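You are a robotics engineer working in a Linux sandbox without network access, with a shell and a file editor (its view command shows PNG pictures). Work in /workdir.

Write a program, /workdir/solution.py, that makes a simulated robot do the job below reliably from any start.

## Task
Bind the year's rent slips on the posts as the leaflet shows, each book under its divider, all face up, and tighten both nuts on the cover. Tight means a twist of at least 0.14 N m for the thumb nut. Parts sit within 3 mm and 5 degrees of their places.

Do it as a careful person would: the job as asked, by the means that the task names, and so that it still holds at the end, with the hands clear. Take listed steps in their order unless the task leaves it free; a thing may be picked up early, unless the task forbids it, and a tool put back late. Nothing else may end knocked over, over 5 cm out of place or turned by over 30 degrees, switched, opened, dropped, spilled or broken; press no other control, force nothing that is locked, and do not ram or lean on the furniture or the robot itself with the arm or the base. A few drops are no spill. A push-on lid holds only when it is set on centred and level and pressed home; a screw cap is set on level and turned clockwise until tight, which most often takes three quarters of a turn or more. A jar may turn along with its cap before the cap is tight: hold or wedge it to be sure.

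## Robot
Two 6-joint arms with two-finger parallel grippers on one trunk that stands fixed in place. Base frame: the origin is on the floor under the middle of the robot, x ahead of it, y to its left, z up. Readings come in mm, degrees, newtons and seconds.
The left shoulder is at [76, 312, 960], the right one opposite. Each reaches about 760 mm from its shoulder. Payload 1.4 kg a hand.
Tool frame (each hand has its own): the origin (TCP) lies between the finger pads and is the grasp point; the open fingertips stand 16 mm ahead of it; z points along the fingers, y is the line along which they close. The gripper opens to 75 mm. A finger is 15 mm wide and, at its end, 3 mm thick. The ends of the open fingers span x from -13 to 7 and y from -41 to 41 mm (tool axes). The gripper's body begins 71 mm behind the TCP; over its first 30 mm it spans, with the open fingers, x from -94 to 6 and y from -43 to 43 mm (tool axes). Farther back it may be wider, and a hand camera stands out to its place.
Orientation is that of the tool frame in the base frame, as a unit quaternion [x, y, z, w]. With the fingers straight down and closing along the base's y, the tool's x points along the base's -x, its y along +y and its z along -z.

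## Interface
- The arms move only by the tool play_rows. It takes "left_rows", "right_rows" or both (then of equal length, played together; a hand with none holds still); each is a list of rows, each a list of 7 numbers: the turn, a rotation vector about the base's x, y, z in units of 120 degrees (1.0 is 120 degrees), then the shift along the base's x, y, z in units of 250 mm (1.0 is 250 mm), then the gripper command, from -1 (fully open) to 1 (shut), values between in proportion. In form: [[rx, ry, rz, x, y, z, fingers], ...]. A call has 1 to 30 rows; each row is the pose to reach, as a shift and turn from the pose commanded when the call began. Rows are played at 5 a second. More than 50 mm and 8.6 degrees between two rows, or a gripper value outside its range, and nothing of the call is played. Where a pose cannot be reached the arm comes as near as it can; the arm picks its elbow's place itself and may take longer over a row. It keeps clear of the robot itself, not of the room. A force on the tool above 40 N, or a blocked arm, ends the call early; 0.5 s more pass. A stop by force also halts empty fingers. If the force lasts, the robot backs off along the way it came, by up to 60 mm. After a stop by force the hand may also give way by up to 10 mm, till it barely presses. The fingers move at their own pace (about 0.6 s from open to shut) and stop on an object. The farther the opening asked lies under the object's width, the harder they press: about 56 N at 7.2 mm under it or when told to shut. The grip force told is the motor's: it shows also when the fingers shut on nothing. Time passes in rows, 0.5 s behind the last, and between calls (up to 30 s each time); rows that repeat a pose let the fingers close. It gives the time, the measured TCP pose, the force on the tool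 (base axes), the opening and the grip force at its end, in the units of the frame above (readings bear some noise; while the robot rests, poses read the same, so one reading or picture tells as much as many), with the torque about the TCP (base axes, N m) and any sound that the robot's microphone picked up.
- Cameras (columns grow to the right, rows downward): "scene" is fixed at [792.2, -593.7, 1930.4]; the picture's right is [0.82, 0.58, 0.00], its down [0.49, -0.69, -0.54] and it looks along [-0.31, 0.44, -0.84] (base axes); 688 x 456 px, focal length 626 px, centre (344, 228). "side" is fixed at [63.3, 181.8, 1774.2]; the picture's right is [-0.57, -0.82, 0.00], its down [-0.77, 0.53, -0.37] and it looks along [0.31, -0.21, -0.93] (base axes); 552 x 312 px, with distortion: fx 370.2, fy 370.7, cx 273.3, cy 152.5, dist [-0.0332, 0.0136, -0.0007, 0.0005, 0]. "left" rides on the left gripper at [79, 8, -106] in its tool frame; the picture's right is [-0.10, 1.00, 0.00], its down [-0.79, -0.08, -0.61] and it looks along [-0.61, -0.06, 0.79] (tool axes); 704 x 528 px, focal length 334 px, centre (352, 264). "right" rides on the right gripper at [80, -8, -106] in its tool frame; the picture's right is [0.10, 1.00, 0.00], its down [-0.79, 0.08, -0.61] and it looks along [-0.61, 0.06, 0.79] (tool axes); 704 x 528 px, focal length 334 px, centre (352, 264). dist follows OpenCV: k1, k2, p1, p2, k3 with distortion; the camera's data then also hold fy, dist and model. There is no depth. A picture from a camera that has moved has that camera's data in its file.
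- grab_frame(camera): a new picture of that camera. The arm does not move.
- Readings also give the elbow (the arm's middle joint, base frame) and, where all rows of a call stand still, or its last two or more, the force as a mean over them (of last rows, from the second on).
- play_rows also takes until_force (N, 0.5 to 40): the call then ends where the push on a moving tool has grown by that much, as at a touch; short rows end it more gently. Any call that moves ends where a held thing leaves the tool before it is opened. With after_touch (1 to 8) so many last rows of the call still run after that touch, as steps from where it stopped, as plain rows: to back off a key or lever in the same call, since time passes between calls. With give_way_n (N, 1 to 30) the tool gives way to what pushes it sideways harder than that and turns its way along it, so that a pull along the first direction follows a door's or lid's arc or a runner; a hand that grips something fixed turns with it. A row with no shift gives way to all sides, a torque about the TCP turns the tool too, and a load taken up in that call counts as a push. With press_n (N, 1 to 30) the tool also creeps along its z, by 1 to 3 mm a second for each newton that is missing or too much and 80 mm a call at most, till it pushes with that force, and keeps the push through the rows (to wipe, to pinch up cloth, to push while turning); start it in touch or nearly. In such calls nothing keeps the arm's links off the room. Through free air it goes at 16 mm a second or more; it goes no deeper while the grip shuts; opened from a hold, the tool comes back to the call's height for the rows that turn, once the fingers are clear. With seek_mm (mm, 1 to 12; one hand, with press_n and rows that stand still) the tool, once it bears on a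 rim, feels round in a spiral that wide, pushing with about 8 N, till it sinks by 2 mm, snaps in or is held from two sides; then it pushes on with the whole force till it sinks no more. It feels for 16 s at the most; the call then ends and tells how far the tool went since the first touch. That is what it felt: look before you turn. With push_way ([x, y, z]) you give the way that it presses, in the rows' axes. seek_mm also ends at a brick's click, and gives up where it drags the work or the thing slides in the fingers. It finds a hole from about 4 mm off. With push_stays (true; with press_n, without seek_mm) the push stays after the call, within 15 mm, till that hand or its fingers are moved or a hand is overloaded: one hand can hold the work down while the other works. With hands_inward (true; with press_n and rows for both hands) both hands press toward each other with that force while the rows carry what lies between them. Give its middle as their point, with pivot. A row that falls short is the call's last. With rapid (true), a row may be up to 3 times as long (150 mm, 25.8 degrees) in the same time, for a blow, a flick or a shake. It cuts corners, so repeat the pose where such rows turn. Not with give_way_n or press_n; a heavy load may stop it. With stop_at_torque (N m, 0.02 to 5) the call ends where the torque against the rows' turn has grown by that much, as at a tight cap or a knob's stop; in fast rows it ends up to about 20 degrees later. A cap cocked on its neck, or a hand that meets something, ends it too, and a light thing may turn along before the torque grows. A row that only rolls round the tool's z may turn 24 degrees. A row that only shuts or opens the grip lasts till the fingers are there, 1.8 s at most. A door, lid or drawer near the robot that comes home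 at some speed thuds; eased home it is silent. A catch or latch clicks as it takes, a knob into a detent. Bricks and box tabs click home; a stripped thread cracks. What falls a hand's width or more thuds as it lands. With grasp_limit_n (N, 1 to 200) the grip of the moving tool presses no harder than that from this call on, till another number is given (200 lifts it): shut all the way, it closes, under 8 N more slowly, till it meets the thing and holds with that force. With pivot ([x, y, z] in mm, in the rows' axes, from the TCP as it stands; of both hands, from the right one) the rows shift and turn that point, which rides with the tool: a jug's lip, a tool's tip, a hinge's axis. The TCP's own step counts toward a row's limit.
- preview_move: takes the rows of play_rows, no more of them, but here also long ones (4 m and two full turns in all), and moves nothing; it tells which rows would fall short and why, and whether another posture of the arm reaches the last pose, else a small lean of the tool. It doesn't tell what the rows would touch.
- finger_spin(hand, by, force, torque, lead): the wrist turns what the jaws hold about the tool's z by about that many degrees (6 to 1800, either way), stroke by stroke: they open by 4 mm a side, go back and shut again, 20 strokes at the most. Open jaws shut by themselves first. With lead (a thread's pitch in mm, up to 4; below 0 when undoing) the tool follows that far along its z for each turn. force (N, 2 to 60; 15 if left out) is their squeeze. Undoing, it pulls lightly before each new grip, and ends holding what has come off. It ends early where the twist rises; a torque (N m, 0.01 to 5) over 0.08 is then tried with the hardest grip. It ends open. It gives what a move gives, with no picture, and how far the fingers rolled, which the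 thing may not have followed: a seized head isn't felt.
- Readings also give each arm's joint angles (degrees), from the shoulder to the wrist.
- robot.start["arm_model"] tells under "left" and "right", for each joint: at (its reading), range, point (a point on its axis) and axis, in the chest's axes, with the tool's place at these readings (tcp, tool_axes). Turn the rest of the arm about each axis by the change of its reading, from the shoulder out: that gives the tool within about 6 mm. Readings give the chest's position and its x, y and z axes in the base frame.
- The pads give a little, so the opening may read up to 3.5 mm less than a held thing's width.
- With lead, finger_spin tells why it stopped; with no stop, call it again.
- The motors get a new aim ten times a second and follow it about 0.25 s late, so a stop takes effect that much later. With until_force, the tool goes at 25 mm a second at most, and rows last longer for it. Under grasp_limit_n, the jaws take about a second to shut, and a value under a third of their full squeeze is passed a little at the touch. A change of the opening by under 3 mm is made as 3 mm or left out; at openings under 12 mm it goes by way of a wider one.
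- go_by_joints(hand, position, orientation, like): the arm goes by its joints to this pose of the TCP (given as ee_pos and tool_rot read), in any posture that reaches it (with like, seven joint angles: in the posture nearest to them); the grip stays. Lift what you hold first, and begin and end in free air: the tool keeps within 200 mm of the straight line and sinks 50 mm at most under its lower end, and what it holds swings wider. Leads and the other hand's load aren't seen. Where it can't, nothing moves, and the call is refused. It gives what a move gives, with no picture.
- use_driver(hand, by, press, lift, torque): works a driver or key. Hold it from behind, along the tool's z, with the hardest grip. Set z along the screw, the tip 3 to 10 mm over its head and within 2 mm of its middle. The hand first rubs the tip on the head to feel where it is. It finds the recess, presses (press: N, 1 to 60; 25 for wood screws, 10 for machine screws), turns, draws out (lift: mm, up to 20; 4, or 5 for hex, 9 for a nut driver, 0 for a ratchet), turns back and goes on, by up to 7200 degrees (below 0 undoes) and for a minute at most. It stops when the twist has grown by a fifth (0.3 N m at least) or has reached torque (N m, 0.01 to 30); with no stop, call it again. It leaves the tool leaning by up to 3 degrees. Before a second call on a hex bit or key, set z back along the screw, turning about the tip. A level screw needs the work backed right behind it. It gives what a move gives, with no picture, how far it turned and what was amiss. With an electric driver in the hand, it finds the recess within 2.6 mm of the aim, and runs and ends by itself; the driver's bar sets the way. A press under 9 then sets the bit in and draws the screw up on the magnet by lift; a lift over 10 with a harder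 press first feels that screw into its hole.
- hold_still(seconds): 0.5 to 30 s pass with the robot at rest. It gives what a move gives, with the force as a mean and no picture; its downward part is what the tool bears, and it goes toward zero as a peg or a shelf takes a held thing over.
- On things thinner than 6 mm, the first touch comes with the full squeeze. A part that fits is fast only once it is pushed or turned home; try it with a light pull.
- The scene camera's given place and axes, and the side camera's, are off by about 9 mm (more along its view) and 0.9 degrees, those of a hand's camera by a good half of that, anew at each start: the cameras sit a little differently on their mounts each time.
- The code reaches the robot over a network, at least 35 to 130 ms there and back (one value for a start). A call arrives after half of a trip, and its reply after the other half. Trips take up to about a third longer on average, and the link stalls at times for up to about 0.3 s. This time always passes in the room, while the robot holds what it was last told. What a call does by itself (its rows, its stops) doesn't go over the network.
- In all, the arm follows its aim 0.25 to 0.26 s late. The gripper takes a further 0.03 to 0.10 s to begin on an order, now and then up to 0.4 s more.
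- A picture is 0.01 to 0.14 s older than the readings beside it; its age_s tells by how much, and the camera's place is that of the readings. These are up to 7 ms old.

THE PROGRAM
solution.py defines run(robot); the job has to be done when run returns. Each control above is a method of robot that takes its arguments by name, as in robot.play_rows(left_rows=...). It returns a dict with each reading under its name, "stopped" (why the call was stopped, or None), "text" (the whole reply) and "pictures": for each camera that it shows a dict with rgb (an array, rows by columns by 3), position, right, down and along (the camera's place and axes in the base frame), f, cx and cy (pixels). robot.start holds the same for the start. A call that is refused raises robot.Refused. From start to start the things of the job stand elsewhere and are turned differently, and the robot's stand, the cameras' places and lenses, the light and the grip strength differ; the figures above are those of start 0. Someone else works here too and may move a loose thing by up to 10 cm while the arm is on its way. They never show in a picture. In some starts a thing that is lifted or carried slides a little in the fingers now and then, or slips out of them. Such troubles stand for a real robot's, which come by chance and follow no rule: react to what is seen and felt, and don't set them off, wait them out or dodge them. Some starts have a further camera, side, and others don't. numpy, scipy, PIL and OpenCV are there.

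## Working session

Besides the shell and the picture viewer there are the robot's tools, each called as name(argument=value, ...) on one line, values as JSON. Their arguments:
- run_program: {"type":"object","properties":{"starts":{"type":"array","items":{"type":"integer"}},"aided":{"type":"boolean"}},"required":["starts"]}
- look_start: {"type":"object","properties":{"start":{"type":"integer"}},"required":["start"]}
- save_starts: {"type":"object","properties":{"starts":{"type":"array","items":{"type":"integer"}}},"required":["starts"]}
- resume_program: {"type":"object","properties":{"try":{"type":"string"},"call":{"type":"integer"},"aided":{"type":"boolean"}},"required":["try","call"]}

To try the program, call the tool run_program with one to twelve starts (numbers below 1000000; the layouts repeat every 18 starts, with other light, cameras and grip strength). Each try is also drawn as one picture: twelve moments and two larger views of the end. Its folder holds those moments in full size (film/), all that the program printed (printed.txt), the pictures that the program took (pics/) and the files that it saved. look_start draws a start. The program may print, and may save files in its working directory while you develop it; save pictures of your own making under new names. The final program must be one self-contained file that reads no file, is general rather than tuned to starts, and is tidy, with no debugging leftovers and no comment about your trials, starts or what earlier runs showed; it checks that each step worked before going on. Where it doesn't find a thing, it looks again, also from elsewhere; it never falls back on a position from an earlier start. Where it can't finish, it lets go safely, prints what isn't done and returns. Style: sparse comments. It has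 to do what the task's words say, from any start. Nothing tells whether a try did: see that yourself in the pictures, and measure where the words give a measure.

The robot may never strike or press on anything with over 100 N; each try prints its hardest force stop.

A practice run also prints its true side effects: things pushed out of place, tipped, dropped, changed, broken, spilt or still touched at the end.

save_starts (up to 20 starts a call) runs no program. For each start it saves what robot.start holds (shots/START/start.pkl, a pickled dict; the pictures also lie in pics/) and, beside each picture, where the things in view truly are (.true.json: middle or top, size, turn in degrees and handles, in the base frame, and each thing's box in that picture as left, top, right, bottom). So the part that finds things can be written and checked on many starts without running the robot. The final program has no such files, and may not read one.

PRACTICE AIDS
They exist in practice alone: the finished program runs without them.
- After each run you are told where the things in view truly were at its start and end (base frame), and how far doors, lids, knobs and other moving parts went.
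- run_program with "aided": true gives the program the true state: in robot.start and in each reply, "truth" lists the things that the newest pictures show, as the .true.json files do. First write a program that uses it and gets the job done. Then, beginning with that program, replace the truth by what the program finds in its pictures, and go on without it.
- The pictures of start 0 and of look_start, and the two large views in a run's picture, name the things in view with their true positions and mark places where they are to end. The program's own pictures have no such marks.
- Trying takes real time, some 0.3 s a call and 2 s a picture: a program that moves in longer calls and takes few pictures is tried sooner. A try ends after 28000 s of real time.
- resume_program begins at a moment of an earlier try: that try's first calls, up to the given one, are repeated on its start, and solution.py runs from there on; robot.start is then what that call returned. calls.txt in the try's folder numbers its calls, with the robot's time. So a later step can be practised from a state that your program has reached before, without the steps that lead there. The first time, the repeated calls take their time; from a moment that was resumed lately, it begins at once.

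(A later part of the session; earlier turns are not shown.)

```bash
cd /workdir; cat dev/geo.py dev/kin.py dev/hand.py
```

```text
import time

import cv2
import numpy as np
from scipy.spatial.transform import Rotation as Rot

UP = np.array([0., 0., 1.])


def rot(v):
    return Rot.from_rotvec(np.asarray(v, float), degrees=True).as_matrix()


def rotvec(R):
    return Rot.from_matrix(R).as_rotvec(degrees=True)


def rz(a):
    return rot([0, 0, a])


def unit(v):
    return v / np.linalg.norm(v, axis=-1, keepdims=True)


def norm(v):
    return float(np.linalg.norm(v))


def wrap(a, period=360.):
    return (a + period / 2) % period - period / 2


def angle(a, b):
    return float(np.degrees(np.arccos(np.clip(unit(a) @ unit(b), -1, 1))))


class Pose:
    """A rigid motion; millimetres and degrees throughout."""

    def __init__(self, p=(0, 0, 0), R=None):
        self.p = np.array(p, float)
        self.R = np.eye(3) if R is None else np.array(R, float)

    def __matmul__(self, o):
        return Pose(self.p + self.R @ o.p, self.R @ o.R)

    def __call__(self, pts):
        return np.asarray(pts, float) @ self.R.T + self.p

    @property
    def inv(self):
        return Pose(-self.R.T @ self.p, self.R.T)

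    @property
    def yaw(self):
        return float(np.degrees(np.arctan2(self.R[1, 0] - self.R[0, 1], self.R[0, 0] + self.R[1, 1])))

    @property
    def tilt(self):
        return angle(self.R[:, 2], UP)

    def shifted(self, d):
        return Pose(self.p + d, self.R)

    def turned(self, v, about=None):
        c = self.p if about is None else np.asarray(about, float)
        R = rot(v)
        return Pose(c + R @ (self.p - c), R @ self.R)

    def toward(self, o, s):
        return Pose(self.p + s * (o.p - self.p), rot(s * rotvec(o.R @ self.R.T)) @ self.R)

    def gap(self, o):
        return norm(o.p - self.p), norm(rotvec(o.R @ self.R.T))
from geo import *


class Chain:
    """One arm's kinematics: a turning base, three parallel joints and a two-axis wrist."""

    def __init__(self, start, hand):
        model = start['arm_model'][hand]
        used = [0, 1, 3, 4, 5, 6]
        at = np.array(model['at'])[used]
        self.limits = np.array(model['range'])[used]
        points = np.array(model['point'])[used] + start['chest position']
        axes = unit(np.array(model['axis'])[used])
        tool = Pose(np.add(model['tcp'], start['chest position']),
                    Rot.from_matrix(np.transpose(model['tool_axes'])).as_matrix())
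        for j in range(5, -1, -1):
            back = Pose().turned(-at[j] * axes[j], points[j])
            points[j + 1:], axes[j + 1:], tool = back(points[j + 1:]), axes[j + 1:] @ back.R.T, back @ tool
        self.axes = axes.round()
        self.side = -self.axes[0, 2]
        self.base = points[0]
        self.shoulder = np.array([points[1, 0] - self.base[0], points[1, 2]])
        self.upper, self.fore = (points[2] - points[1])[[0, 2]], (points[3] - points[2])[[0, 2]]
        self.link = points[4, 2] - points[3, 2]
        wrist = np.array([points[3, 0], self.base[1], points[4, 2]])
        points[4] = points[5] = wrist
        points[1:4, 1] = self.base[1]
        self.points, self.zero = points, Pose(tool.p, tool.R.round())
        self.wrist = self.zero.inv(wrist)

    def forward(self, q):
        pose = self.zero
        for j in range(5, -1, -1):
            pose = pose.turned(q[j] * self.axes[j], self.points[j])
        return pose

    def inverse(self, pose):
        """Joint angles for a pose, and by how many millimetres the arm could reach farther."""
        w = pose(self.wrist) - [*self.base[:2], 0]
        heading = np.degrees(np.arctan2(w[1], w[0]))
        R = rz(-heading) @ pose.R
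        slope = np.arctan2(R[0, 2], R[2, 2]) % (2 * np.pi)
        swing = np.degrees(np.arccos(np.clip(-self.side * R[1, 2], -1, 1)))
        d = np.array([np.hypot(w[0], w[1]), w[2]]) - self.shoulder - self.link * np.array([np.sin(slope), np.cos(slope)])
        a, b, c = norm(self.upper), norm(self.fore), norm(d)
        bend = np.arccos(np.clip((c * c - a * a - b * b) / (2 * a * b), -1, 1))
        lift = np.arctan2(*d) - np.arctan2(b * np.sin(bend), a + b * np.cos(bend)) - np.arctan2(*self.upper)
        elbow = bend - np.arctan2(*self.fore) + np.arctan2(*self.upper)
        rest = (rot([0, np.degrees(slope), 0]) @ rot(swing * self.axes[4])).T @ R @ self.zero.R.T
        roll = np.degrees(np.arctan2(rest[0, 2], rest[0, 0]))
        return np.array([-self.side * heading, *np.degrees([lift, elbow, slope - lift - elbow]), swing, roll]), a + b - c

    def slack(self, pose):
        """The least room, in degrees, that any joint has left at a pose; below zero it is out of reach."""
        q, spare = self.inverse(pose)
        room = np.minimum(q - self.limits[:, 0], self.limits[:, 1] - q)
        return min(room.min(), spare - 6.)
from kin import *
from parts import *

DOWN = np.diag([-1., 1., -1.])
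OPEN = 75.
FRICTION = np.array([.3, .9, .5, .35, .42, .33])
TIPS = np.array([(-5.05, 0, 14.5), (5.64, 0, 16)])
FINGER = np.array([(-46.7, .36, -41.9), (-19.4, .15, -1.6), (-5.05, 0, 14.5), (5.64, .74, 16), (6.43, 2.66, 16),
                   (6.95, 7.72, -14), (7, 10.94, -21), (7.3, 23.6, -52)])
FINGER_HULLS = ([(7, 0, 16), (7, 3, 16), (-5, 0, 14.5), (7.5, 0, -16), (7.5, 8, -16), (-30, 0, -16)],
                [(7.5, 0, -16), (7.5, 8, -16), (-30, 0, -16), (7.5, 24, -54), (7.5, 24, -70), (6, 0, -70), (-70, 0, -70)])
PALM = [(6, -42, -64), (6, 42, -64), (-10, -50, -100), (-10, 50, -100)]


class Mishap(Exception):
    """A step went wrong and may be tried again."""


def facing(yaw, pitch=0.):
    return rz(yaw) @ DOWN @ rot([0, pitch, 0])


def gripper_points(gap):
    """Points on the underside of the fingers, the palm and the camera."""
    cuts = ((16, 5, 3), (14.5, -5, 3), (7, -12, 4), (-2, -19.5, 5.5), (-16, -30, 8.5), (-30, -39, 15), (-45, -50, 21))
    fingers = [(x, side * (gap / 2 + y), z) for z, rear, thick in cuts for x in np.linspace(rear, 7, 4)
               for y in (0, thick) for side in (-1, 1)]
    camera = [(x, y, z) for x, z in ((62, -104), (74, -92), (92, -94), (100, -110)) for y in (-22, -7, 7, 22)]
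    return np.concatenate([fingers, grid(-94, 6, -43, 43, 14) - 71 * UP, camera])


def fingers_body(gap):
    P, T, N = [], [], []
    for side in (-1, 1):
        line = (FINGER + [0, gap / 2, 0]) * [1, side, 1]
        for i, n in ((0, 10), (1, 8), (3, 2), (4, 12), (6, 10)):
            P += [line[i] + s * (line[i + 1] - line[i]) for s in (np.arange(n) + .5) / n]
            T += [unit(line[i + 1] - line[i])] * n
            N += [[.7, 0, .7] if i == 3 else [0, side * np.sign(i - 3), 0]] * n
    return Body([Edges('finger', np.array(P), np.array(T), np.array(N, float))])


class Hand:
    """An arm with its gripper and camera. Poses are true ones: the readings, corrected by the latest look."""

    def __init__(self, robot, name):
        self.robot, self.name, self.chain = robot, name, Chain(robot.start, name)
        self.note(robot.start)
        self.aim, self.opening, self.error = self.read, OPEN, Pose()
        self.mount = self.nominal = self.read.inv @ View(robot.start['pictures'][name]).given
        self.calibrated, self.load, self.held, self.gain = False, None, None, None

    def note(self, reply):
        self.read = Pose(reply[self.name + '_ee_pos'], Rot.from_quat(reply[self.name + '_tool_rot']).as_matrix())
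        self.gap, self.reply = reply[self.name + '_finger_gap'], reply

    def true(self, read):
        return Pose(read.p + self.error.p, self.error.R @ read.R)

    def as_read(self, pose):
        return Pose(pose.p - self.error.p, self.error.R.T @ pose.R)

    @property
    def pose(self):
        return self.true(self.read)

    @property
    def camera(self):
        return self.pose @ self.mount

    @property
    def q(self):
        return self.chain.inverse(self.read)[0]

    def joints(self, pose):
        return self.chain.inverse(self.as_read(pose))[0]

    def at(self, q):
        return self.true(self.chain.forward(q))

    def slack(self, pose):
        return self.chain.slack(self.as_read(pose))

    def within_reach(self, pose, margin=3.):
        """The pose, drawn toward the arm's foot as far as needed."""
        inward = unit(np.r_[self.chain.base[:2] - pose.p[:2], 0])
        tries = [pose.shifted(d * inward) for d in range(0, 200, 4)]
        return next((p for p in tries if self.slack(p) >= margin), pose)

    def play(self, aims, **options):
        """Plays commanded poses; tells whether all of them were played."""
        command = float(np.clip(1 - 2 * self.opening / OPEN, -1, 1))
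        for i in range(0, len(aims), 30):
            rows = [[*map(float, rotvec(a.R @ self.aim.R.T) / 120), *map(float, (a.p - self.aim.p) / 250), command]
                    for a in aims[i:i + 30]]
            self.note(self.robot.play_rows(**{self.name + '_rows': rows}, **options))
            short = self.reply['stopped'] or 'out of reach' in self.reply['text']
            self.aim = self.read if short else aims[i:i + 30][-1]
            if short:
                log('STOP', self.reply['text'][:self.reply['text'].find('left_ee')])
            if self.load is not None and self.gap < self.load.width - 12:
                raise Mishap(f'the {self.load.name} slipped out of the fingers')
            if short:
                return False
        return True

    def run(self, qs, **options):
        """Plays commanded joint angles, with rows put in between where a step is too long."""
        aims, last, pace = [], self.aim, 3 if options.get('rapid') else 1
        for q in qs:
            q = np.clip(q, self.chain.limits[:, 0] + .3, self.chain.limits[:, 1] - .3)
            pose = self.chain.forward(q)
            far, turn = last.gap(pose)
            n = int(max(far / 46, turn / 8) / pace) + 1
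            aims += [last.toward(pose, (i + 1) / n) for i in range(n)]
            last = pose
        return self.play(aims, **options)

    def follow(self, qs, **options):
        """Moves through joint angles, leading each joint by its friction."""
        last, aims = self.q, []
        lead = np.clip(self.chain.inverse(self.aim)[0] - last, -FRICTION, FRICTION)
        for q in qs:
            lead = np.clip(lead + 5 * (q - last), -FRICTION, FRICTION)
            aims.append(q + lead)
            last = q
        return self.run(aims, **options)

    def glide(self, *goals, step=20., **options):
        """Moves in straight lines, easing into the last goal."""
        poses, last = [], self.pose
        for goal in goals:
            far, turn = last.gap(goal)
            n = int(max(far / step, turn / 6)) + 1
            poses += [last.toward(goal, (i + 1) / n) for i in range(n)]
            last = goal
        poses[-1:] = [(poses[-2] if len(poses) > 1 else self.pose).toward(last, s) for s in (.6, .9, 1.)]
        return self.follow([self.joints(p) for p in poses], **options)

    def travel(self, goal, floor):
        """Goes by joints, with the fingers above the height floor on the way."""
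        qs = [self.q]
        for pose in (self.pose, goal):
            if pose.p[2] < floor - 5:
                qs.append(self.joints(self.within_reach(Pose([*pose.p[:2], floor], pose.R))))
        qs.append(self.joints(goal))
        path = []
        for a, b in zip(qs, qs[1:]):
            dense = np.linspace(a, b, 9)
            poses = [self.chain.forward(q) for q in dense]
            far, turn = 8 * np.max([p.gap(o) for p, o in zip(poses, poses[1:])], 0)
            path += list(np.linspace(a, b, int(max(far / 36, turn / 7)) + 2)[1:])
        before = path[-2] if len(path) > 1 else qs[0]
        if self.follow(path[:-1] + [before + s * (path[-1] - before) for s in (.6, .9, 1.)]):
            self.check_aim()

    def check_aim(self):
        """In free air the arm rests within its friction of the aim; if not, the aim is set anew."""
        if (np.abs(self.chain.inverse(self.aim)[0] - self.q) > 1.5 * FRICTION + .6).any():
            log('AIM', self.chain.inverse(self.aim)[0] - self.q)
            self.aim = self.read
            self.note(self.robot.go_by_joints(hand=self.name, position=self.read.p.tolist(),
                                              orientation=Rot.from_matrix(self.read.R).as_quat().tolist(),
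                                              like=self.reply[self.name + '_joint angles']))

    def rise(self, height):
        self.glide(self.within_reach(self.pose.shifted(max(height - self.pose.p[2], 0) * UP)), step=15)

    def grip(self, opening, **options):
        self.opening = opening
        self.play([self.aim] * 2, **options)
        return self.gap

    def release(self):
        load, self.load = self.load, None
        self.grip(load.opening)

    def look(self):
        """A picture from the hand's camera, with the gripper marked as hidden."""
        view = View(self.robot.grab_frame(camera=self.name)['pictures'][self.name], self.gain)
        self.gain, self.read = view.gain, view.given @ self.nominal.inv
        if not self.calibrated and self.gap > 60:
            self.calibrate(view)
        margin, to_cam = 4 if self.calibrated else 30, self.mount.inv
        for side in (-1, 1):
            for hull in FINGER_HULLS:
                view.hide(to_cam((np.array(hull) + [0, self.gap / 2, 0]) * [1, side, 1]), margin)
        view.hide(to_cam(PALM), margin)
        return view

    def calibrate(self, view):
        """Finds how the camera really sits on the hand from the outline of the fingers."""
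        body, dark = fingers_body(self.gap), view.mask('finger')
        g = np.arange(-13.5, 13.6, 1.5)
        shifts = np.array([(x, y, z) for x in g for y in g for z in g[::2]])
        score = -.02 * (shifts ** 2).sum(1)
        for P, weight in ((body.P - 1.5 * body.N, 1), (body.P + 2.5 * body.N, -1)):
            score += weight * view.at(dark, view.pixel(self.nominal.inv(P) - shifts[:, None])).sum(1)
        cam = Pose(self.nominal(shifts[score.argmax()]), self.nominal.R)
        fit = Fit(view, cam, [Thing('fingers', body, Pose())], spread=(4, 4, 4, .3, .3, .3), reaches=(8, 5, 3, 2))
        if fit.share > .6:
            self.mount, self.calibrated = fit.cam, True

    def correct(self, cam):
        tool = cam @ self.mount.inv
        self.error = Pose(tool.p - self.read.p, tool.R @ self.read.R.T)
```

```bash
cd /workdir; cat dev/vis.py dev/parts.py
```

```text
from geo import *

WOOD = np.array([205., 165., 112.])
FLAT = np.array([1., 1., 0, 0, 0, .4])

# hue, saturation and value ranges once the picture is balanced on the board's wood
SHADES = {
    'yellow': (39, 62, .52, 1.01, .40, 9),
    'green': (90, 160, .35, 1.01, .10, 9),
    'blue': (203, 238, .33, 1.01, .12, 9),
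    'red': (-18, 14, .42, 1.01, .18, 9),
    'dark': (-61, 301, 0, .42, 0, .50),
    'wood': (22, 40, .28, .64, .30, 9),
    'paper': (-61, 301, 0, .30, .66, 9),
    'brass': (24, 62, .62, 1.01, .10, 9),
    'finger': (-61, 301, 0, .55, 0, .40),
    'rib': (10, 42, .3, 1.01, .05, 9),
    'bore': (-61, 301, 0, 1.01, 0, 9),
}
# shades that are told by being darker than their surroundings: by what share, within how many pixels
DARKER = {'rib': (.82, 45), 'bore': (.7, 21)}


class View:
    """A picture, balanced on the wood, with its lens and the pose that the robot gives for it."""

    def __init__(self, pic, gain=None):
        self.given = Pose(pic['position'], Rot.from_matrix(np.c_[pic['right'], pic['down'], pic['along']]).as_matrix())
        self.f = np.array([pic['f'], pic.get('fy', pic['f'])], float)
        self.c = np.array([pic['cx'], pic['cy']], float) - .5
        self.dist = pic.get('dist')
        raw = np.asarray(pic['rgb'], np.float32)
        self.h, self.w = raw.shape[:2]
        few = np.ascontiguousarray(raw[::3, ::3])
        H, S, V = cv2.split(cv2.cvtColor(few / 255, cv2.COLOR_RGB2HSV))
        wood = (H > 25) & (H < 41) & (S > .3) & (S < .57) & (V > .35)
        if gain is None or wood.mean() > .08:
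            gain = WOOD / np.median(few[wood], 0) if wood.sum() > 50 else np.ones(3)
        self.gain = gain
        self.img = raw * gain.astype(np.float32)
        H, self.S, self.V = cv2.split(cv2.cvtColor(cv2.GaussianBlur(self.img, (0, 0), .6) / 255, cv2.COLOR_RGB2HSV))
        self.H = (H + 60) % 360 - 60
        self.hidden = np.zeros((self.h, self.w), np.float32)
        self.masks = {}

    def mask(self, shade):
        if shade not in self.masks:
            h0, h1, s0, s1, v0, v1 = SHADES[shade]
            m = (self.H > h0) & (self.H < h1) & (self.S >= s0) & (self.S < s1) & (self.V >= v0) & (self.V < v1)
            if shade in DARKER:
                share, size = DARKER[shade]
                m &= self.V < share * cv2.morphologyEx(self.V, cv2.MORPH_CLOSE, np.ones((size, size)))
            if shade == 'brass':
                m |= (self.H > 44) & (self.H < 70) & (self.S > .25) & (self.V > .8)
            self.masks[shade] = m.astype(np.float32)
        return self.masks[shade]

    def pixel(self, P):
        """Pixels of points given in the camera's frame."""
        x = P[..., :2] / np.maximum(P[..., 2:], 1.)
        if self.dist is not None:
            k1, k2, _, _, k3 = self.dist
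            r2 = np.minimum((x * x).sum(-1, keepdims=True), 2.)
            x = x * (1 + r2 * (k1 + r2 * (k2 + r2 * k3)))
        return x * self.f + self.c

    def ray(self, uv):
        x = (np.asarray(uv, float) - self.c) / self.f
        return np.concatenate([x, np.ones_like(x[..., :1])], -1)

    def at(self, img, uv, outside=0.):
        uv = np.asarray(uv, np.float32)
        flat = uv.reshape(len(uv), -1, 2)
        got = cv2.remap(img, flat, None, cv2.INTER_LINEAR, borderValue=(outside,) * 3)
        return got.reshape(uv.shape[:-1] + img.shape[2:])

    def free(self, uv):
        return self.at(self.hidden, uv, 1.) < .01

    def hide(self, P, margin):
        """Marks the hull of points in the camera's frame as hidden."""
        hull = cv2.convexHull(np.clip(self.pixel(P), -3000, 3000).round().astype(np.int32))
        cv2.fillConvexPoly(self.hidden, hull, 1.)
        if margin:
            cv2.polylines(self.hidden, [hull], True, 1., 2 * margin)


class Edges:
    """Points on the border of a face of one shade, with the border's direction and outward normal."""

    def __init__(self, shade, P, T, N, drop=0.):
        self.shade, self.P, self.T, self.N = shade, P, T, N
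        self.drop = np.broadcast_to(drop, len(P))

    @classmethod
    def line(cls, shade, a, b, drop=0., z=0., step=3., trim=1.5):
        a, b = np.r_[a, z], np.r_[b, z]
        t, length = unit(b - a), norm(b - a)
        s = np.linspace(trim, length - trim, max(2, int(length / step)))
        return cls(shade, a + s[:, None] * t, np.tile(t, (len(s), 1)), np.tile(np.cross(t, UP), (len(s), 1)), drop)

    @classmethod
    def box(cls, shade, x0, x1, y0, y1, drop=0., z=0., step=3.):
        c = [(x0, y0), (x1, y0), (x1, y1), (x0, y1)]
        return [cls.line(shade, c[i], c[(i + 1) % 4], drop, z, step) for i in range(4)]

    @classmethod
    def ring(cls, shade, centre, radius, n, inward=False, drop=0.):
        a = np.arange(n) * 2 * np.pi / n
        N = np.c_[np.cos(a), np.sin(a), 0 * a]
        return cls(shade, np.asarray(centre, float) + radius * N, np.cross(UP, N), -N if inward else N, drop)


class Body:
    """A thing's look: its edges, points inside its faces, and boxes that hide what lies behind it."""

    def __init__(self, edges, boxes=(), looks=()):
        self.shades = np.concatenate([[e.shade] * len(e.P) for e in edges])
        self.P, self.T, self.N, self.drop = (np.concatenate([getattr(e, k) for e in edges])
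                                             for k in ('P', 'T', 'N', 'drop'))
        self.boxes, self.looks = np.array(boxes, float).reshape(-1, 2, 3), looks

    def outline(self, eye):
        """Edge points as seen from eye: a side of the face's own shade moves its edge to the bottom."""
        facing = ((eye - self.P) * self.N).sum(1) > 0
        return self.P - np.outer(self.drop * facing, UP)

    def covers(self, eye, P, margin=1.2, before=.995):
        d = P - eye
        d = np.where(np.abs(d) < 1e-9, 1e-9, d)
        hit = np.zeros(len(P), bool)
        for low, high in self.boxes:
            a, b = (low - [margin, margin, 0] - eye) / d, (high + [margin, margin, 0] - eye) / d
            near, far = np.minimum(a, b).max(1), np.maximum(a, b).min(1)
            hit |= (near < far) & (far > 0) & (near < before)
        return hit


class Thing:
    """A body at a pose that is known to about give millimetres; ways scales that along and about x, y, z."""

    def __init__(self, name, body, pose=None, give=8., ways=FLAT):
        self.name, self.body, self.pose, self.give, self.ways = name, body, pose, give, ways


class Sight:
    """The edge points of some bodies that a camera at a given pose should see."""

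    def __init__(self, view, cam, bodies, poses, blockers=()):
        P = np.concatenate([pose(body.outline(pose.inv(cam.p))) for body, pose in zip(bodies, poses)])
        owner = np.concatenate([np.full(len(body.P), i) for i, body in enumerate(bodies)])
        Q = cam.inv(P)
        steep = np.concatenate([np.abs(unit(cam.p - pose(body.P)) @ pose.R[:, 2]) for body, pose in zip(bodies, poses)])
        ok = (Q[:, 2] > 20) & (steep > .25) & view.free(view.pixel(Q))
        for i, (body, pose) in enumerate([*zip(bodies, poses), *((t.body, t.pose) for t in blockers)]):
            if len(body.boxes):
                ok[ok] = ~body.covers(pose.inv(cam.p), pose.inv(P[ok])) | (owner[ok] == i)
        self.T = np.concatenate([body.T @ pose.R.T for body, pose in zip(bodies, poses)])[ok]
        self.N = np.concatenate([body.N @ pose.R.T for body, pose in zip(bodies, poses)])[ok]
        self.shades = np.concatenate([body.shades for body in bodies])[ok]
        self.view, self.P, self.owner = view, P[ok], owner[ok]

    def search(self, cam, reach):
        """Looks across each edge for the end of its shade; gives the spots, the normals and which were found."""
        view, to_cam = self.view, cam.inv
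        uv = view.pixel(to_cam(self.P))
        t = unit(view.pixel(to_cam(self.P + .2 * self.T)) - uv + 1e-9)
        n = np.c_[t[:, 1], -t[:, 0]]
        n *= np.where((n * (view.pixel(to_cam(self.P + .2 * self.N)) - uv)).sum(1) < 0, -1, 1)[:, None]
        s = np.arange(-reach - 4, reach + 4.1, .5)
        line = uv[:, None] + s[None, :, None] * n[:, None]
        member = np.zeros(line.shape[:2], np.float32)
        for shade in set(self.shades):
            k = self.shades == shade
            member[k] = view.at(view.mask(shade), line[k])
        run = np.cumsum(member, 1)
        i = np.arange(8, len(s) - 8)
        step = (2 * run[:, i] - run[:, i - 6] - run[:, i + 6]) / 6 - member[:, i] / 6
        if reach <= 3:
            step = np.maximum(step, .6 * (run[:, i - 2] - run[:, i - 6]) / 4 * (np.abs(s[i]) < .1))
        step = step * (view.at(view.hidden, line[:, i], 1.) < .01)
        best = (step - .25 * np.abs(s[i]) / reach).argmax(1)
        rows = np.arange(len(uv))
        found = step[rows, best] > .5
        colour = sum(view.at(view.img, line + k * t[:, None]) for k in (-1, 0, 1)) / 3
        slope = np.zeros(line.shape[:2])
        slope[:, 1:-1] = np.linalg.norm(colour[:, 2:] - colour[:, :-2], axis=2)
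        near = i[best][:, None] + np.arange(-3, 4)
        peak = near[rows, (slope[rows[:, None], near] * np.array([.6, .8, .95, 1, .95, .8, .6])).argmax(1)]
        near = peak[:, None] + np.arange(-2, 3)
        w = slope[rows[:, None], near]
        w = np.maximum(w - .5 * w.max(1, keepdims=True), 0) + 1e-6
        spot = uv + n * ((w * s[near]).sum(1) / w.sum(1))[:, None]
        return spot, n, found & (slope[rows, peak] > 6)


class Fit:
    """Fits a camera and things to the edges in a picture.

    spread, and each row of give, tell how far the camera and that thing may be off along and about x, y, z.
    """

    def __init__(self, view, cam, things, give=0., spread=0., blockers=(), reaches=(14, 7, 3, 2)):
        lever = Pose([0, 0, 150.])
        first = [t.pose for t in things] + [cam @ lever]
        sigma = np.zeros((len(first), 6))
        sigma[:-1], sigma[-1] = give, spread
        x = np.zeros_like(sigma)
        poses, self.cam, doubt = first, cam, sigma
        self.good, self.owner, self.points = np.zeros(0, bool), np.zeros(0, int), np.zeros((0, 3))
        for reach in reaches:
            sight = Sight(view, self.cam, [t.body for t in things], poses[:-1], blockers)
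            if len(sight.P) < 8:
                break
            spot, n, found = sight.search(self.cam, reach)
            own, rows = sight.owner, np.arange(len(spot))
            origin, turn = np.array([p.p for p in poses]), np.array([p.R for p in poses])
            local = np.einsum('nji,nj->ni', turn[own], sight.P - origin[own])
            for scale in [*np.geomspace(reach + 1, max(reach / 2.5, 1.), 4), None]:
                origin, turn = np.array([p.p for p in poses]), np.array([p.R for p in poses])
                P = origin[own] + np.einsum('nij,nj->ni', turn[own], local)
                Q = self.cam.inv(P)
                miss = ((view.pixel(Q) - spot) * n).sum(1)
                if scale is None:
                    break
                nf = n * view.f / Q[:, 2:]
                pull = np.c_[nf, -(nf * Q[:, :2]).sum(1) / Q[:, 2]] @ self.cam.R.T
                J = np.zeros((len(P), *sigma.shape))
                J[rows, own] = np.c_[pull, np.radians(np.cross(P - origin[own], pull))]
                J[:, -1] = -np.c_[pull, np.radians(np.cross(P - origin[-1], pull))]
                J = (J * sigma).reshape(len(P), -1)
                w = found * np.maximum(1 - (miss / scale) ** 2, 0) ** 2 / (.5 * scale) ** 2
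                cover = np.linalg.inv(J.T @ (J * w[:, None]) + np.eye(x.size))
                x -= (cover @ (J.T @ (w * miss) + x.ravel())).reshape(x.shape)
                poses = [p.turned(d[3:]).shifted(d[:3]) for p, d in zip(first, x * sigma)]
                self.cam = poses[-1] @ lever.inv
            doubt = np.sqrt(np.diag(cover)).reshape(x.shape) * sigma
            self.good, self.owner, self.points = found & (np.abs(miss) < 1.), own, P
        self.things, self.poses, self.doubts = things, dict(zip(things, poses)), dict(zip(things, doubt))
        self.doubt = doubt[-1]
        self.count = int(self.good.sum())
        self.share = self.count / max(len(self.good), 1)

    def support(self, thing):
        """How many of a thing's edge points were found, and what share of those in sight that is."""
        hits = self.good[self.owner == self.things.index(thing)]
        return int(hits.sum()), hits.sum() / max(len(hits), 1)


def sweep(view, cam, things, span):
    """Pans and tilts the camera by up to span degrees to where the things' faces best match their shades."""
    grid = np.arange(-span, span + .1, .75)
    turns = np.array([(a, b, 0) for a in grid for b in grid])
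    Rs = Rot.from_rotvec(turns, degrees=True).as_matrix()
    score = np.zeros(len(turns))
    for thing in things:
        for shade, P, weight in thing.body.looks:
            Q = cam.inv(thing.pose(P))
            Q = Q[Q[:, 2] > 20]
            if len(Q):
                uv = view.pixel(Q @ Rs)
                score += weight * ((view.at(view.mask(shade), uv) - .5) * view.free(uv)).sum(1) / len(P)
    return Pose(cam.p, cam.R @ Rs[(score - .0003 * (turns ** 2).sum(1)).argmax()])
from vis import *

TABLE_Z, BOARD_Z, RAISE, BASE_THICK, POST_HEIGHT = 730., 745., 8., 6., 59.
HALF = np.array([27., 63.])
HOLES = np.array([[16., -40, 0], [16., 40, 0]])
THICK = {'book': 8., 'divider': 3., 'cover': 5.}
COLOURS = ('yellow', 'green', 'blue', 'red')
LABELS = {'book': (-22.3, 4.3, -55.6, 55.6), 'cover': (-19.3, 3.3, -35., 35.)}


def grid(x0, x1, y0, y1, step=6.):
    xs, ys = (np.linspace(a, b, max(2, int((b - a) / step) + 1)) for a, b in ((x0, x1), (y0, y1)))
    return np.array([(x, y, 0) for x in xs for y in ys])


def block(x, y, a, b, low, high):
    return (x - a, y - b, low), (x + a, y + b, high)


def fence(x, y):
    return np.concatenate([e.P for e in Edges.box(None, -x, x, -y, y, step=8.)])


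def cutout(shade, x0, x1, y0, y1):
    return [Edges(shade, e.P, e.T, -e.N) for e in Edges.box(shade, x0, x1, y0, y1, z=.35)]


class Plate(Thing):
    """A book, a divider or the cover; its frame lies in the middle of its top, the holes toward +x."""
    width, opening, squeeze = 54., 68., 35.
    leeway = np.array([5., 4.])
    askew = np.array([1., 1., .7, .7, .7, .4])

    def __init__(self, kind, shade):
        self.kind, self.shade, self.thick = kind, shade, THICK[kind]
        x, y = HALF
        edges = Edges.box(shade, -x, x, -y, y, self.thick)
        face = grid(3 - x, x - 3, 3 - y, y - 3)
        looks = [('wood', fence(x + 12, y + 16), .25), (shade, fence(x + 6, y + 6), -.15)]
        if kind == 'divider':
            a, end = -x + x / 2 * COLOURS.index(shade), edges[0]
            beside = (end.P[:, 0] < a - 1.5) | (end.P[:, 0] > a + x / 2 + 1.5)
            edges[0] = Edges(shade, end.P[beside], end.T[beside], end.N[beside], self.thick)
            edges.append(Edges.line(shade, (a, -y - 10), (a + x / 2, -y - 10), self.thick))
            looks += [(shade, face, .85), ('paper', face, -.3), (shade, grid(a + 4, a + 10, -y - 7, -y - 3), .05)]
        else:
            x0, x1, y0, y1 = LABELS[kind]
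            label = grid(x0 + 2, x1 - 2, y0 + 2, y1 - 2)
            rest = face[(face[:, 0] > x1 + 2) | (np.abs(face[:, 1]) > y1 + 4)]
            looks += [(shade, rest, .55), ('paper', label, .35), (shade, label, -.2)]
            edges += cutout(shade, *LABELS[kind])
        if kind == 'book':
            for i in (0, 2, 3):
                edges[i].drop = 0 * edges[i].drop
        ends = (-y - 10 * (kind == 'divider'), y)
        self.corners = np.array([(a, b, c) for a in (-x, x) for b in ends for c in (0, -self.thick)])
        body = Body(edges, [block(0, 0, x, y, -self.thick, 0)], looks)
        super().__init__(kind if kind == 'cover' else f'{shade} {kind}', body)


class Nut(Thing):
    """A thumb nut: a knurled disc on a collar; its frame lies in the middle of its top."""
    thick, disc = 12., 9.
    width, opening, squeeze = 21.6, 36., 25.
    leeway = np.array([2.5, 4.])
    askew = np.array([1., 1., .7, 1.5, 1.5, 0])

    def __init__(self):
        rim = Edges.ring('brass', (0, 0, 0), self.width / 2, 48, drop=self.disc)
        face = np.concatenate([Edges.ring(None, (0, 0, 0), r, 12).P for r in (6, 8.5)])
        looks = [('brass', face, 1.), ('brass', Edges.ring(None, (0, 0, 0), 20, 24).P, -1.)]
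        self.corners = np.concatenate([rim.P[::4], rim.P[::4] - self.disc * UP])
        body = Body([rim, Edges.ring('bore', (0, 0, 0), 3.1, 16)], [block(0, 0, 10, 10, -self.thick, 0)], looks)
        super().__init__('nut', body, ways=FLAT * [1, 1, 0, 0, 0, 0])


def binder_body():
    """The base with its posts, and the cleats that hold it."""
    edges = Edges.box('dark', -29, 29, -65, 65, BASE_THICK) + cutout('dark', 8.7, 23, -55, 55)
    boxes = [block(0, 0, 29, 65, -BASE_THICK, 0)] + [block(x, y, 2.5, 2.5, 0, POST_HEIGHT) for x, y, _ in HOLES]
    cleats = [(x, y, 5.9, 9.9) for x in (-35.4, 35.4) for y in (-45, 45)] + [(0, y, 11.9, 5.9) for y in (-71.4, 71.4)]
    for x, y, a, b in cleats:
        outward = [x, y * (x == 0), 0]
        edges += [e for e in Edges.box('rib', x - a, x + a, y - b, y + b, 5, -1, 2.5) if e.N[0] @ outward >= 0]
        boxes.append(block(x, y, a, b, -BASE_THICK, -1))
    looks = [('dark', grid(-26, 5, -62, 62), .65), ('paper', grid(-20, 0, -30, 30), -.5),
             ('wood', fence(50, 86), .25), ('wood', grid(-26, 26, -62, 62), -.4), ('wood', fence(35, 71), .1)]
    return Body(edges, boxes, looks)


def board_body():
    """The board with its end rails and pegs."""
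    depth = BOARD_Z - TABLE_Z
    edges = [Edges.line('wood', (160 * s, -320 * s), (160 * s, 320 * s), depth, step=6) for s in (1, -1)]
    boxes = [block(0, 0, 158.5, 330, -depth, -.3)] + [block(0, y, 160, 4, 0, 8) for y in (-326, 326)]
    return Body(edges, boxes + [block(110, y, 2, 2, 0, 7) for y in (-45, -85)])


def rest_body():
    """The two ribs that a plate lies on."""
    return Body([e for y in (-53, 53) for e in Edges.box('rib', -23, 23, y - 4, y + 4, RAISE)],
                [block(0, y, 22, 3, -RAISE, -.3) for y in (-53, 53)])


class Plan:
    """A picture laid flat on a level plane."""
    CORNER, STEP, SIZE = np.array([120., -620.]), 3., (230, 400)

    def __init__(self, view, cam, z):
        i, j = np.indices(self.SIZE)
        Q = cam.inv(np.dstack([self.CORNER[0] + self.STEP * i, self.CORNER[1] + self.STEP * j, z + 0 * i]))
        self.view, self.z = view, z
        self.uv = np.where(Q[..., 2:] > 20, view.pixel(Q), -9.)

    def mask(self, shade):
        return self.view.at(self.view.mask(shade) * (1 - self.view.hidden), self.uv)

    def best(self, body, yaws, board=None):
        """The pose at which a body's looks match best, short of the leaflet, and how well (about 1 at best)."""
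        masks = {shade: self.mask(shade) for shade, _, _ in body.looks}
        rows = None if board is None else int((board.p[0] + 175 - self.CORNER[0]) / self.STEP)
        top, half = (-np.inf, None), 36
        for yaw in yaws:
            kernels = {shade: np.zeros((2 * half + 1,) * 2, np.float32) for shade in masks}
            for shade, P, weight in body.looks:
                i, j, _ = (P @ rz(yaw).T / self.STEP + half).round().astype(int).T
                np.add.at(kernels[shade], (i, j), weight / len(P))
            score = sum(cv2.filter2D(masks[s], -1, kernels[s], borderType=cv2.BORDER_CONSTANT) for s in masks)
            score = cv2.GaussianBlur(score, (0, 0), .8)[:rows]
            if score.max() > top[0]:
                spot = self.CORNER + self.STEP * np.array(np.unravel_index(score.argmax(), score.shape))
                top = float(score.max()), Pose([*spot, self.z], rz(yaw))
        return top
```

```bash
cd /workdir; cat dev/desk.py dev/carry.py
```

```text
from hand import *

CLEAR = BOARD_Z + BASE_THICK + POST_HEIGHT + 42


class Unfinished(Exception):
    """The job cannot go on."""


class Desk:
    """What is known of the board and the things on it, kept up to date from the pictures."""

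    def __init__(self, robot):
        self.robot = robot
        self.hands = [Hand(robot, name) for name in ('left', 'right')]
        self.plates = [Plate(kind, c) for c in COLOURS for kind in ('book', 'divider')] + [Plate('cover', 'dark')]
        self.nuts = [Nut(), Nut()]
        self.binder = Thing('binder', binder_body())
        self.board = Thing('board', board_body(), ways=np.array([1., 0, 0, 0, 0, .2]))
        self.rests, self.stack, self.working = [], [], None

    @property
    def things(self):
        loads = [hand.load for hand in self.hands]
        return [t for t in (self.binder, self.board, *self.plates, *self.nuts, *self.rests)
                if t.pose is not None and t not in loads]

    @property
    def free_rests(self):
        lying = [t.pose.p for t in self.things if t in self.plates and t not in self.stack]
        return [r for r in self.rests if all((np.abs(r.pose.inv(p)[:2]) > 2 * HALF - 4).any() for p in lying)]

    @property
    def marks(self):
        unseen = set(self.stack[:-1] + self.rests) - set(self.free_rests)
        return [t for t in self.things if t not in unseen]

    def blocked(self, P, *without):
        """Whether any of these points lies in or under something."""
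        if P[:, 2].min() < TABLE_Z + .3:
            return True
        eye = P.mean(0) + 1e4 * UP
        for thing in self.things:
            if thing not in without and (thing is self.board or norm(thing.pose.p[:2] - eye[:2]) < 220):
                if thing.body.covers(thing.pose.inv(eye), thing.pose.inv(P), 2., 1.).any():
                    return True
        return False

    def use(self, hand):
        """Moves the other hand out of the way."""
        if self.working not in (None, hand):
            self.park(self.working)
        self.working = hand

    def park(self, hand):
        hand.travel(hand.true(Pose([260, np.sign(hand.chain.base[1]) * 460, 950], DOWN)), CLEAR + 20)
        if self.working is hand:
            self.working = None

    def picture(self, camera):
        return View(self.robot.grab_frame(camera=camera)['pictures'][camera])

    def spot(self, view, cam, thing, yaws):
        """How well, and where, a thing shows best in a view if it lies flat."""
        hidden = view.hidden.copy()
        if thing in self.nuts:
            for other in self.things:
                if other in self.plates + self.nuts and other is not thing:
                    view.hide(cam.inv(other.pose(other.corners)), 2)
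        top = BOARD_Z + (BASE_THICK if thing is self.binder else thing.thick + RAISE * (thing in self.plates))
        plan = Plan(view, cam, top - 4 * (thing in self.nuts))
        score, pose = plan.best(thing.body, [0] if thing in self.nuts else yaws, self.board.pose)
        view.hidden = hidden
        return score, Pose([*pose.p[:2], top], pose.R)

    def overview(self, view, cam):
        """Adds the things that are still missing and show well in a view."""
        missing = [t for t in (self.binder, *self.plates, *self.nuts) if t.pose is None]
        for thing in missing:
            score, pose = self.spot(view, cam, thing, range(-8, 9, 4))
            log(thing.name, score, pose.p)
            if score > (.45 if thing in self.nuts else .7):
                thing.pose = pose
        found = [t for t in missing if t.pose is not None and t not in self.nuts]
        marks = self.marks
        if found:
            fit = Fit(view, cam, marks, [t.ways * t.give for t in marks], (9, 9, 9, .9, .9, .9), reaches=(5, 3, 2))
        for thing in found:
            thing.pose = fit.poses[thing]
            if thing is self.binder:
                thing.give, self.board.pose = 0., thing.pose @ Pose([-8, 0, -BASE_THICK])
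            else:
                self.rests.append(Thing('rest', rest_body(), thing.pose.shifted(-thing.thick * UP), 4.))

    def weigh_load(self, hand, view):
        """Finds how the load sits in the hand, and hides it in the view."""
        load = Thing('load', hand.load.body, hand.pose @ hand.held)
        give = (3, 3, 3, 5, 5, 3) if hand.load in self.plates else (1.5, 1.5, .5, .7, .7, 0)
        fits = []
        for reaches in ((3, 2, 2), (7, 3, 2), (24, 12, 6, 3, 2)):
            if not fits or fits[-1].share < .85:
                fits.append(Fit(view, hand.camera, [load], give, reaches=reaches))
        fit = max(fits, key=lambda f: f.count)
        trace('inhand', fit)
        if fit.share > .5:
            hand.held = hand.pose.inv @ fit.poses[load]
        view.hide((hand.mount.inv @ hand.held)(hand.load.corners), 4)

    def observe(self, hand, loose=(), span=0):
        """Looks with a hand's camera: finds how its load sits, where the hand truly is, and where loose things lie."""
        view = hand.view = hand.look()
        if hand.load is not None:
            self.weigh_load(hand, view)
        marks = self.marks
        gives = [t.ways * (max(t.give, 6.) if t in loose else t.give) for t in marks]
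        for span in (span, 12):
            cam = sweep(view, hand.camera, marks, span) if span else hand.camera
            spread = (25, 25, 10, 5, 5, 4) if span else (5, 5, 5, 1.5, 1.5, 1.5)
            reaches = (24, 14, 7, 3, 2) if span else (12, 6, 3, 2)
            fit = Fit(view, cam, marks, gives, spread, self.stack[:-1], reaches)
            trace('fit', fit)
            if fit.count > 40 and fit.share > .5:
                break
        else:
            return None
        hand.correct(fit.cam)
        for thing in marks:
            count, share = fit.support(thing)
            free = thing.ways > 0
            give = (fit.doubts[thing][free] / thing.ways[free]).max() + .0012 * norm(thing.pose.p - fit.cam.p)
            if count > 15 and share > .5 and (thing in loose or give < .8 * thing.give):
                thing.pose, thing.give = fit.poses[thing], give
        return fit

    def visit(self, point, height=150.):
        """Brings a hand's camera over a point; gives the hand, which has not looked yet."""
        options = []
        for hand in self.hands:
            heading = np.degrees(np.arctan2(*(point[:2] - hand.chain.base[:2])[::-1]))
            for pitch in (10, -5, -20):
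                for turn in (-80, -40, 0, 40, 80):
                    wanted = Pose([*point[:2], BOARD_Z + height], facing(heading + turn, pitch))
                    pose = hand.within_reach(wanted, 6)
                    if hand.slack(pose) > 3:
                        effort = norm(pose.p - wanted.p) + .6 * abs(pitch - 10) + 15 * (hand is not self.working)
                        options.append((effort + .1 * pose.gap(hand.pose)[1], hand, pose))
        if not options:
            return None
        _, hand, pose = min(options, key=lambda o: o[0])
        self.use(hand)
        hand.opening = OPEN
        hand.travel(pose, CLEAR + 20)
        return hand

    def survey(self):
        """Finds the binder and the parts, and each hand's true place."""
        for hand in self.hands:
            self.park(hand)
        for view in (self.picture('scene'), View(self.robot.start['pictures']['scene'])):
            self.overview(view, view.given)
        for y in (0, -150, 150):
            if self.binder.pose is None and (hand := self.visit(np.array([450., y]), 220)):
                self.overview(hand.look(), hand.camera)
        if self.binder.pose is None:
            raise Unfinished('the binder was not found')
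        for rest in self.rests:
            rest.pose.R = self.binder.pose.R
        for hand, yaw in zip(self.hands[::-1], (90, -90)):
            self.use(hand)
            hand.travel(hand.within_reach(self.binder.pose @ Pose([0, 0, 150], facing(yaw)), 12), CLEAR + 20)
            self.observe(hand, span=12)
            self.observe(hand)
            self.hands[0].error.p = hand.error.p.copy()

    def inspect(self, hand, thing, guess):
        """Works out from a hand's last picture how a thing near the pose guess lies, at whatever slant."""
        slants = [(0, 0, 0)] + [rz(a) @ [40, 0, 0] for a in range(0, 360, 90 if thing in self.plates else 45)]
        best = 0, None
        for turn in (0, 180) if thing in self.plates else (0,):
            for slant in slants:
                trial = Thing(thing.name, thing.body, guess @ Pose(R=rot(slant) @ rz(turn)))
                fit = Fit(hand.view, hand.camera, [trial], 15 * thing.askew, reaches=(24, 14, 7, 3, 2, 2))
                if fit.share > .55 and fit.count * fit.share > best[0]:
                    best = fit.count * fit.share, fit.poses[trial]
        log('inspect', thing.name, best[0], best[1] and pr(self.binder.pose.inv @ best[1]))
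        if best[0] > 30:
            thing.pose, thing.give, thing.ways = best[1], 3., thing.askew
        return best[0] > 30

    def sights(self):
        """Views of the table from one place after another."""
        if self.working is not None and self.observe(self.working, span=3):
            yield self.working.view, self.working.camera
        for camera in ('scene', 'side'):
            if camera in self.robot.start['pictures']:
                if self.working is not None:
                    self.park(self.working)
                view, marks = self.picture(camera), self.marks
                yield view, Fit(view, sweep(view, view.given, marks, 3), marks, 0, (9, 9, 9, .9, .9, .9), reaches=(7, 3, 2)).cam
        for x, y in ((0, 0), (-100, -200), (100, -200), (100, 200), (-100, 200), (-180, 0), (0, -380), (0, 380)):
            hand = self.visit(self.board.pose([x, y, 0]), 230)
            if hand and self.observe(hand, span=6):
                yield hand.view, hand.camera

    def locate(self, thing):
        """Searches for a thing that is not where it was thought to be."""
        thing.pose, yaws = None, range(-180, 180, 10)
        for view, cam in self.sights():
            score, guess = self.spot(view, cam, thing, yaws)
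            log('locate', thing.name, score, guess.p)
            if score > .4 and (hand := self.visit(guess.p, 120)):
                self.observe(hand, span=6)
                score, guess = self.spot(hand.view, hand.camera, thing, yaws)
                if score > .3 and self.inspect(hand, thing, guess):
                    return
        raise Unfinished(f'the {thing.name} was not found')
from desk import *


def tips_at(point, R):
    """The tool's pose that has the fingertips centred over a point and their lowest corner at its height."""
    tips = TIPS @ R.T
    return Pose(point - np.r_[tips[:, :2].mean(0), tips[:, 2].min()], R)


def lift_to_clear(desk, thing, pose, most):
    """By how much a grasp must be raised for the fingers to stay off other things; None if by more than most."""
    P = pose(np.concatenate([gripper_points(thing.opening), gripper_points(thing.width)]))
    return next((h for h in np.arange(0, most + .1, 1.5) if not desk.blocked(P + h * UP, thing)), None)


def strain(hand, *poses):
    """A cost that grows as the arm nears its full stretch, where it moves less exactly."""
    if any(hand.slack(p) < 3 for p in poses):
        return np.inf
    return 100 / min(hand.chain.inverse(hand.as_read(p))[1] for p in poses)


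def pick(desk, hand, thing, grasp):
    """Takes a thing with the tool at grasp in its frame; gives False if it lies otherwise than planned."""
    planned = thing.pose
    desk.use(hand)
    hand.opening = OPEN
    hand.travel(hand.within_reach((planned @ grasp).shifted(70 * UP)), CLEAR)
    for height in (22, 0):
        fit = desk.observe(hand, [thing], span=6 * (height > 0))
        log('over', thing.name, fit and fit.support(thing), (planned.inv @ thing.pose).p)
        if height and (not fit or fit.support(thing)[1] < .55):
            thing.pose = None
            return False
        far, turn = planned.gap(thing.pose)
        if far > 14 or turn > 8 or hand.slack(thing.pose @ grasp) < 0:
            hand.rise(CLEAR)
            return False
        hand.opening = thing.opening
        hand.glide(hand.within_reach((thing.pose @ grasp).shifted(height * UP), 1), step=12 if height else 5)
    near_floor = lift_to_clear(desk, thing, (thing.pose @ grasp).shifted(-1.5 * UP), 0) is None
    trim = -1.5 * near_floor * UP
    for attempt in range(5):
        desk.observe(hand, [thing])
        goal = thing.pose @ grasp
        off = hand.pose.p - goal.p
        across = (off * [1, 1, 0]) @ goal.R[:, :2]
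        log('pick', thing.name, across, off[2], near_floor)
        if (np.abs(across) < thing.leeway).all() and -3.5 < off[2] < 2 - near_floor:
            break
        if attempt == 4:
            raise Mishap(f'the fingers did not get round the {thing.name}')
        trim -= .7 * off
        hand.glide(hand.pose.shifted(14 * UP), goal.shifted(trim + 12 * UP), goal.shifted(trim), step=5)
    if abs(hand.grip(0, grasp_limit_n=thing.squeeze) - thing.width) > .2 * thing.width:
        thing.pose = None
        raise Mishap(f'the grip on the {thing.name} failed')
    for rest in desk.rests:
        if thing in desk.plates and rest.give > 3 and norm(rest.pose.p[:2] - thing.pose.p[:2]) < 8:
            rest.pose.p[:2], rest.give = thing.pose.p[:2], 1.
    hand.load, hand.held = thing, hand.pose.inv @ thing.pose
    hand.held.p[1] = 0
    hand.glide(hand.within_reach(hand.pose.shifted(25 * UP)), step=8)
    desk.observe(hand)
    return True


def put_down(desk, hand, spot):
    """Lays the load down at a pose."""
    thing = hand.load
    hand.travel(hand.within_reach((spot @ hand.held.inv).shifted(25 * UP)), CLEAR)
    desk.observe(hand, span=3)
    hand.glide(hand.within_reach(spot @ hand.held.inv, 1), step=5)
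    desk.observe(hand)
    hand.glide(hand.within_reach((spot @ hand.held.inv).shifted(-UP), 1), step=3)
    thing.pose, thing.give = Pose([*(hand.pose @ hand.held).p[:2], spot.p[2]], (hand.pose @ hand.held).R), 6.
    thing.ways = thing.askew
    hand.release()
    hand.rise(CLEAR)


class Descent:
    """Lowers a load along one line, always in the same way, so that what a look finds can be corrected.

    Heights are those of the load over the pose entry, at which its holes just meet the tips of the posts.
    """

    def __init__(self, desk, hand, entry, holes):
        self.desk, self.hand, self.entry, self.holes = desk, hand, entry, holes
        hand.travel(hand.within_reach(entry.shifted(28 * UP) @ hand.held.inv), CLEAR)
        desk.observe(hand, span=3)
        if hand.slack(entry @ hand.held.inv) < 0:
            raise Mishap(f'the {hand.load.name} sits badly in the hand')
        self.line = hand.as_read(entry @ hand.held.inv)
        self.lead = FRICTION * np.where(self.q(-5) > self.q(5) - .02, 1, -1)
        self.z = (entry.inv @ hand.pose @ hand.held).p[2]
        self.off = self.miss = None

    def q(self, z):
        return self.hand.chain.inverse(self.line.shifted(z * UP))[0]

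    def approach(self, z):
        back = self.q(20) - self.lead - .6 * np.sign(self.lead)
        way = [self.q(h) + self.lead for h in np.r_[19, np.linspace(15, z, 6)]]
        self.hand.run([self.q(max(self.z, 16)), back, back, self.q(21), *way])
        self.z = z

    def to(self, z, step=2.):
        """Goes on to height z; tells how far the hand stays above its aim."""
        lead = self.lead if z < self.z else self.lead * [1, -1, -1, -1, 1, 1]
        self.hand.run([self.q(h) + lead for h in np.linspace(self.z, z, int(abs(z - self.z) / step) + 2)[1:]])
        self.z = z
        return self.hand.read.p[2] - self.line.p[2] - z

    def look(self):
        """How far the load's holes are from the entry."""
        self.desk.observe(self.hand)
        self.off = self.entry.inv @ self.hand.pose @ self.hand.held
        self.miss = self.off(self.holes) - self.holes
        log('z', round(self.z), self.miss.ravel(), rotvec(self.off.R))
        return self.miss

    def enter(self, sink):
        """Gets the holes over the posts by sink millimetres; after a miss it tries the likeliest spot that is left."""
        spots = grid(-3.5, 3.5, -3.5, 3.5, .25)[:, :2]

        def near(point, spread):
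            return np.exp(-((spots - point) ** 2).sum(1) / (2 * spread ** 2))

        belief, toward = near(0, .9) + .1 * near(0, 2.), np.zeros(2)
        for attempt in range(20):
            self.approach(5)
            miss = self.look()
            turn = rotvec(self.off.R)
            centre = self.hand.as_read(self.hand.pose @ self.hand.held @ Pose(self.holes.mean(0))).p - self.z * UP
            if np.linalg.norm(miss[:, :2] - toward, axis=1).max() < 1. + .02 * attempt:
                self.to(self.z - miss[:, 2].max() - 7)
                if self.look()[:, 2].max() < -sink:
                    return
                belief *= 1 - .75 * near(miss[:, :2].mean(0), .8)
                toward = spots[belief.argmax()]
                self.to(10, 4)
            shift = (miss.mean(0) - [*toward, 5]) * [1, 1, .6]
            gain = .7 if attempt else 1.
            self.line = self.line.turned(-gain * turn, centre).shifted(-gain * self.entry.R @ shift)
        raise Mishap(f'the {self.hand.load.name} did not go on')
```

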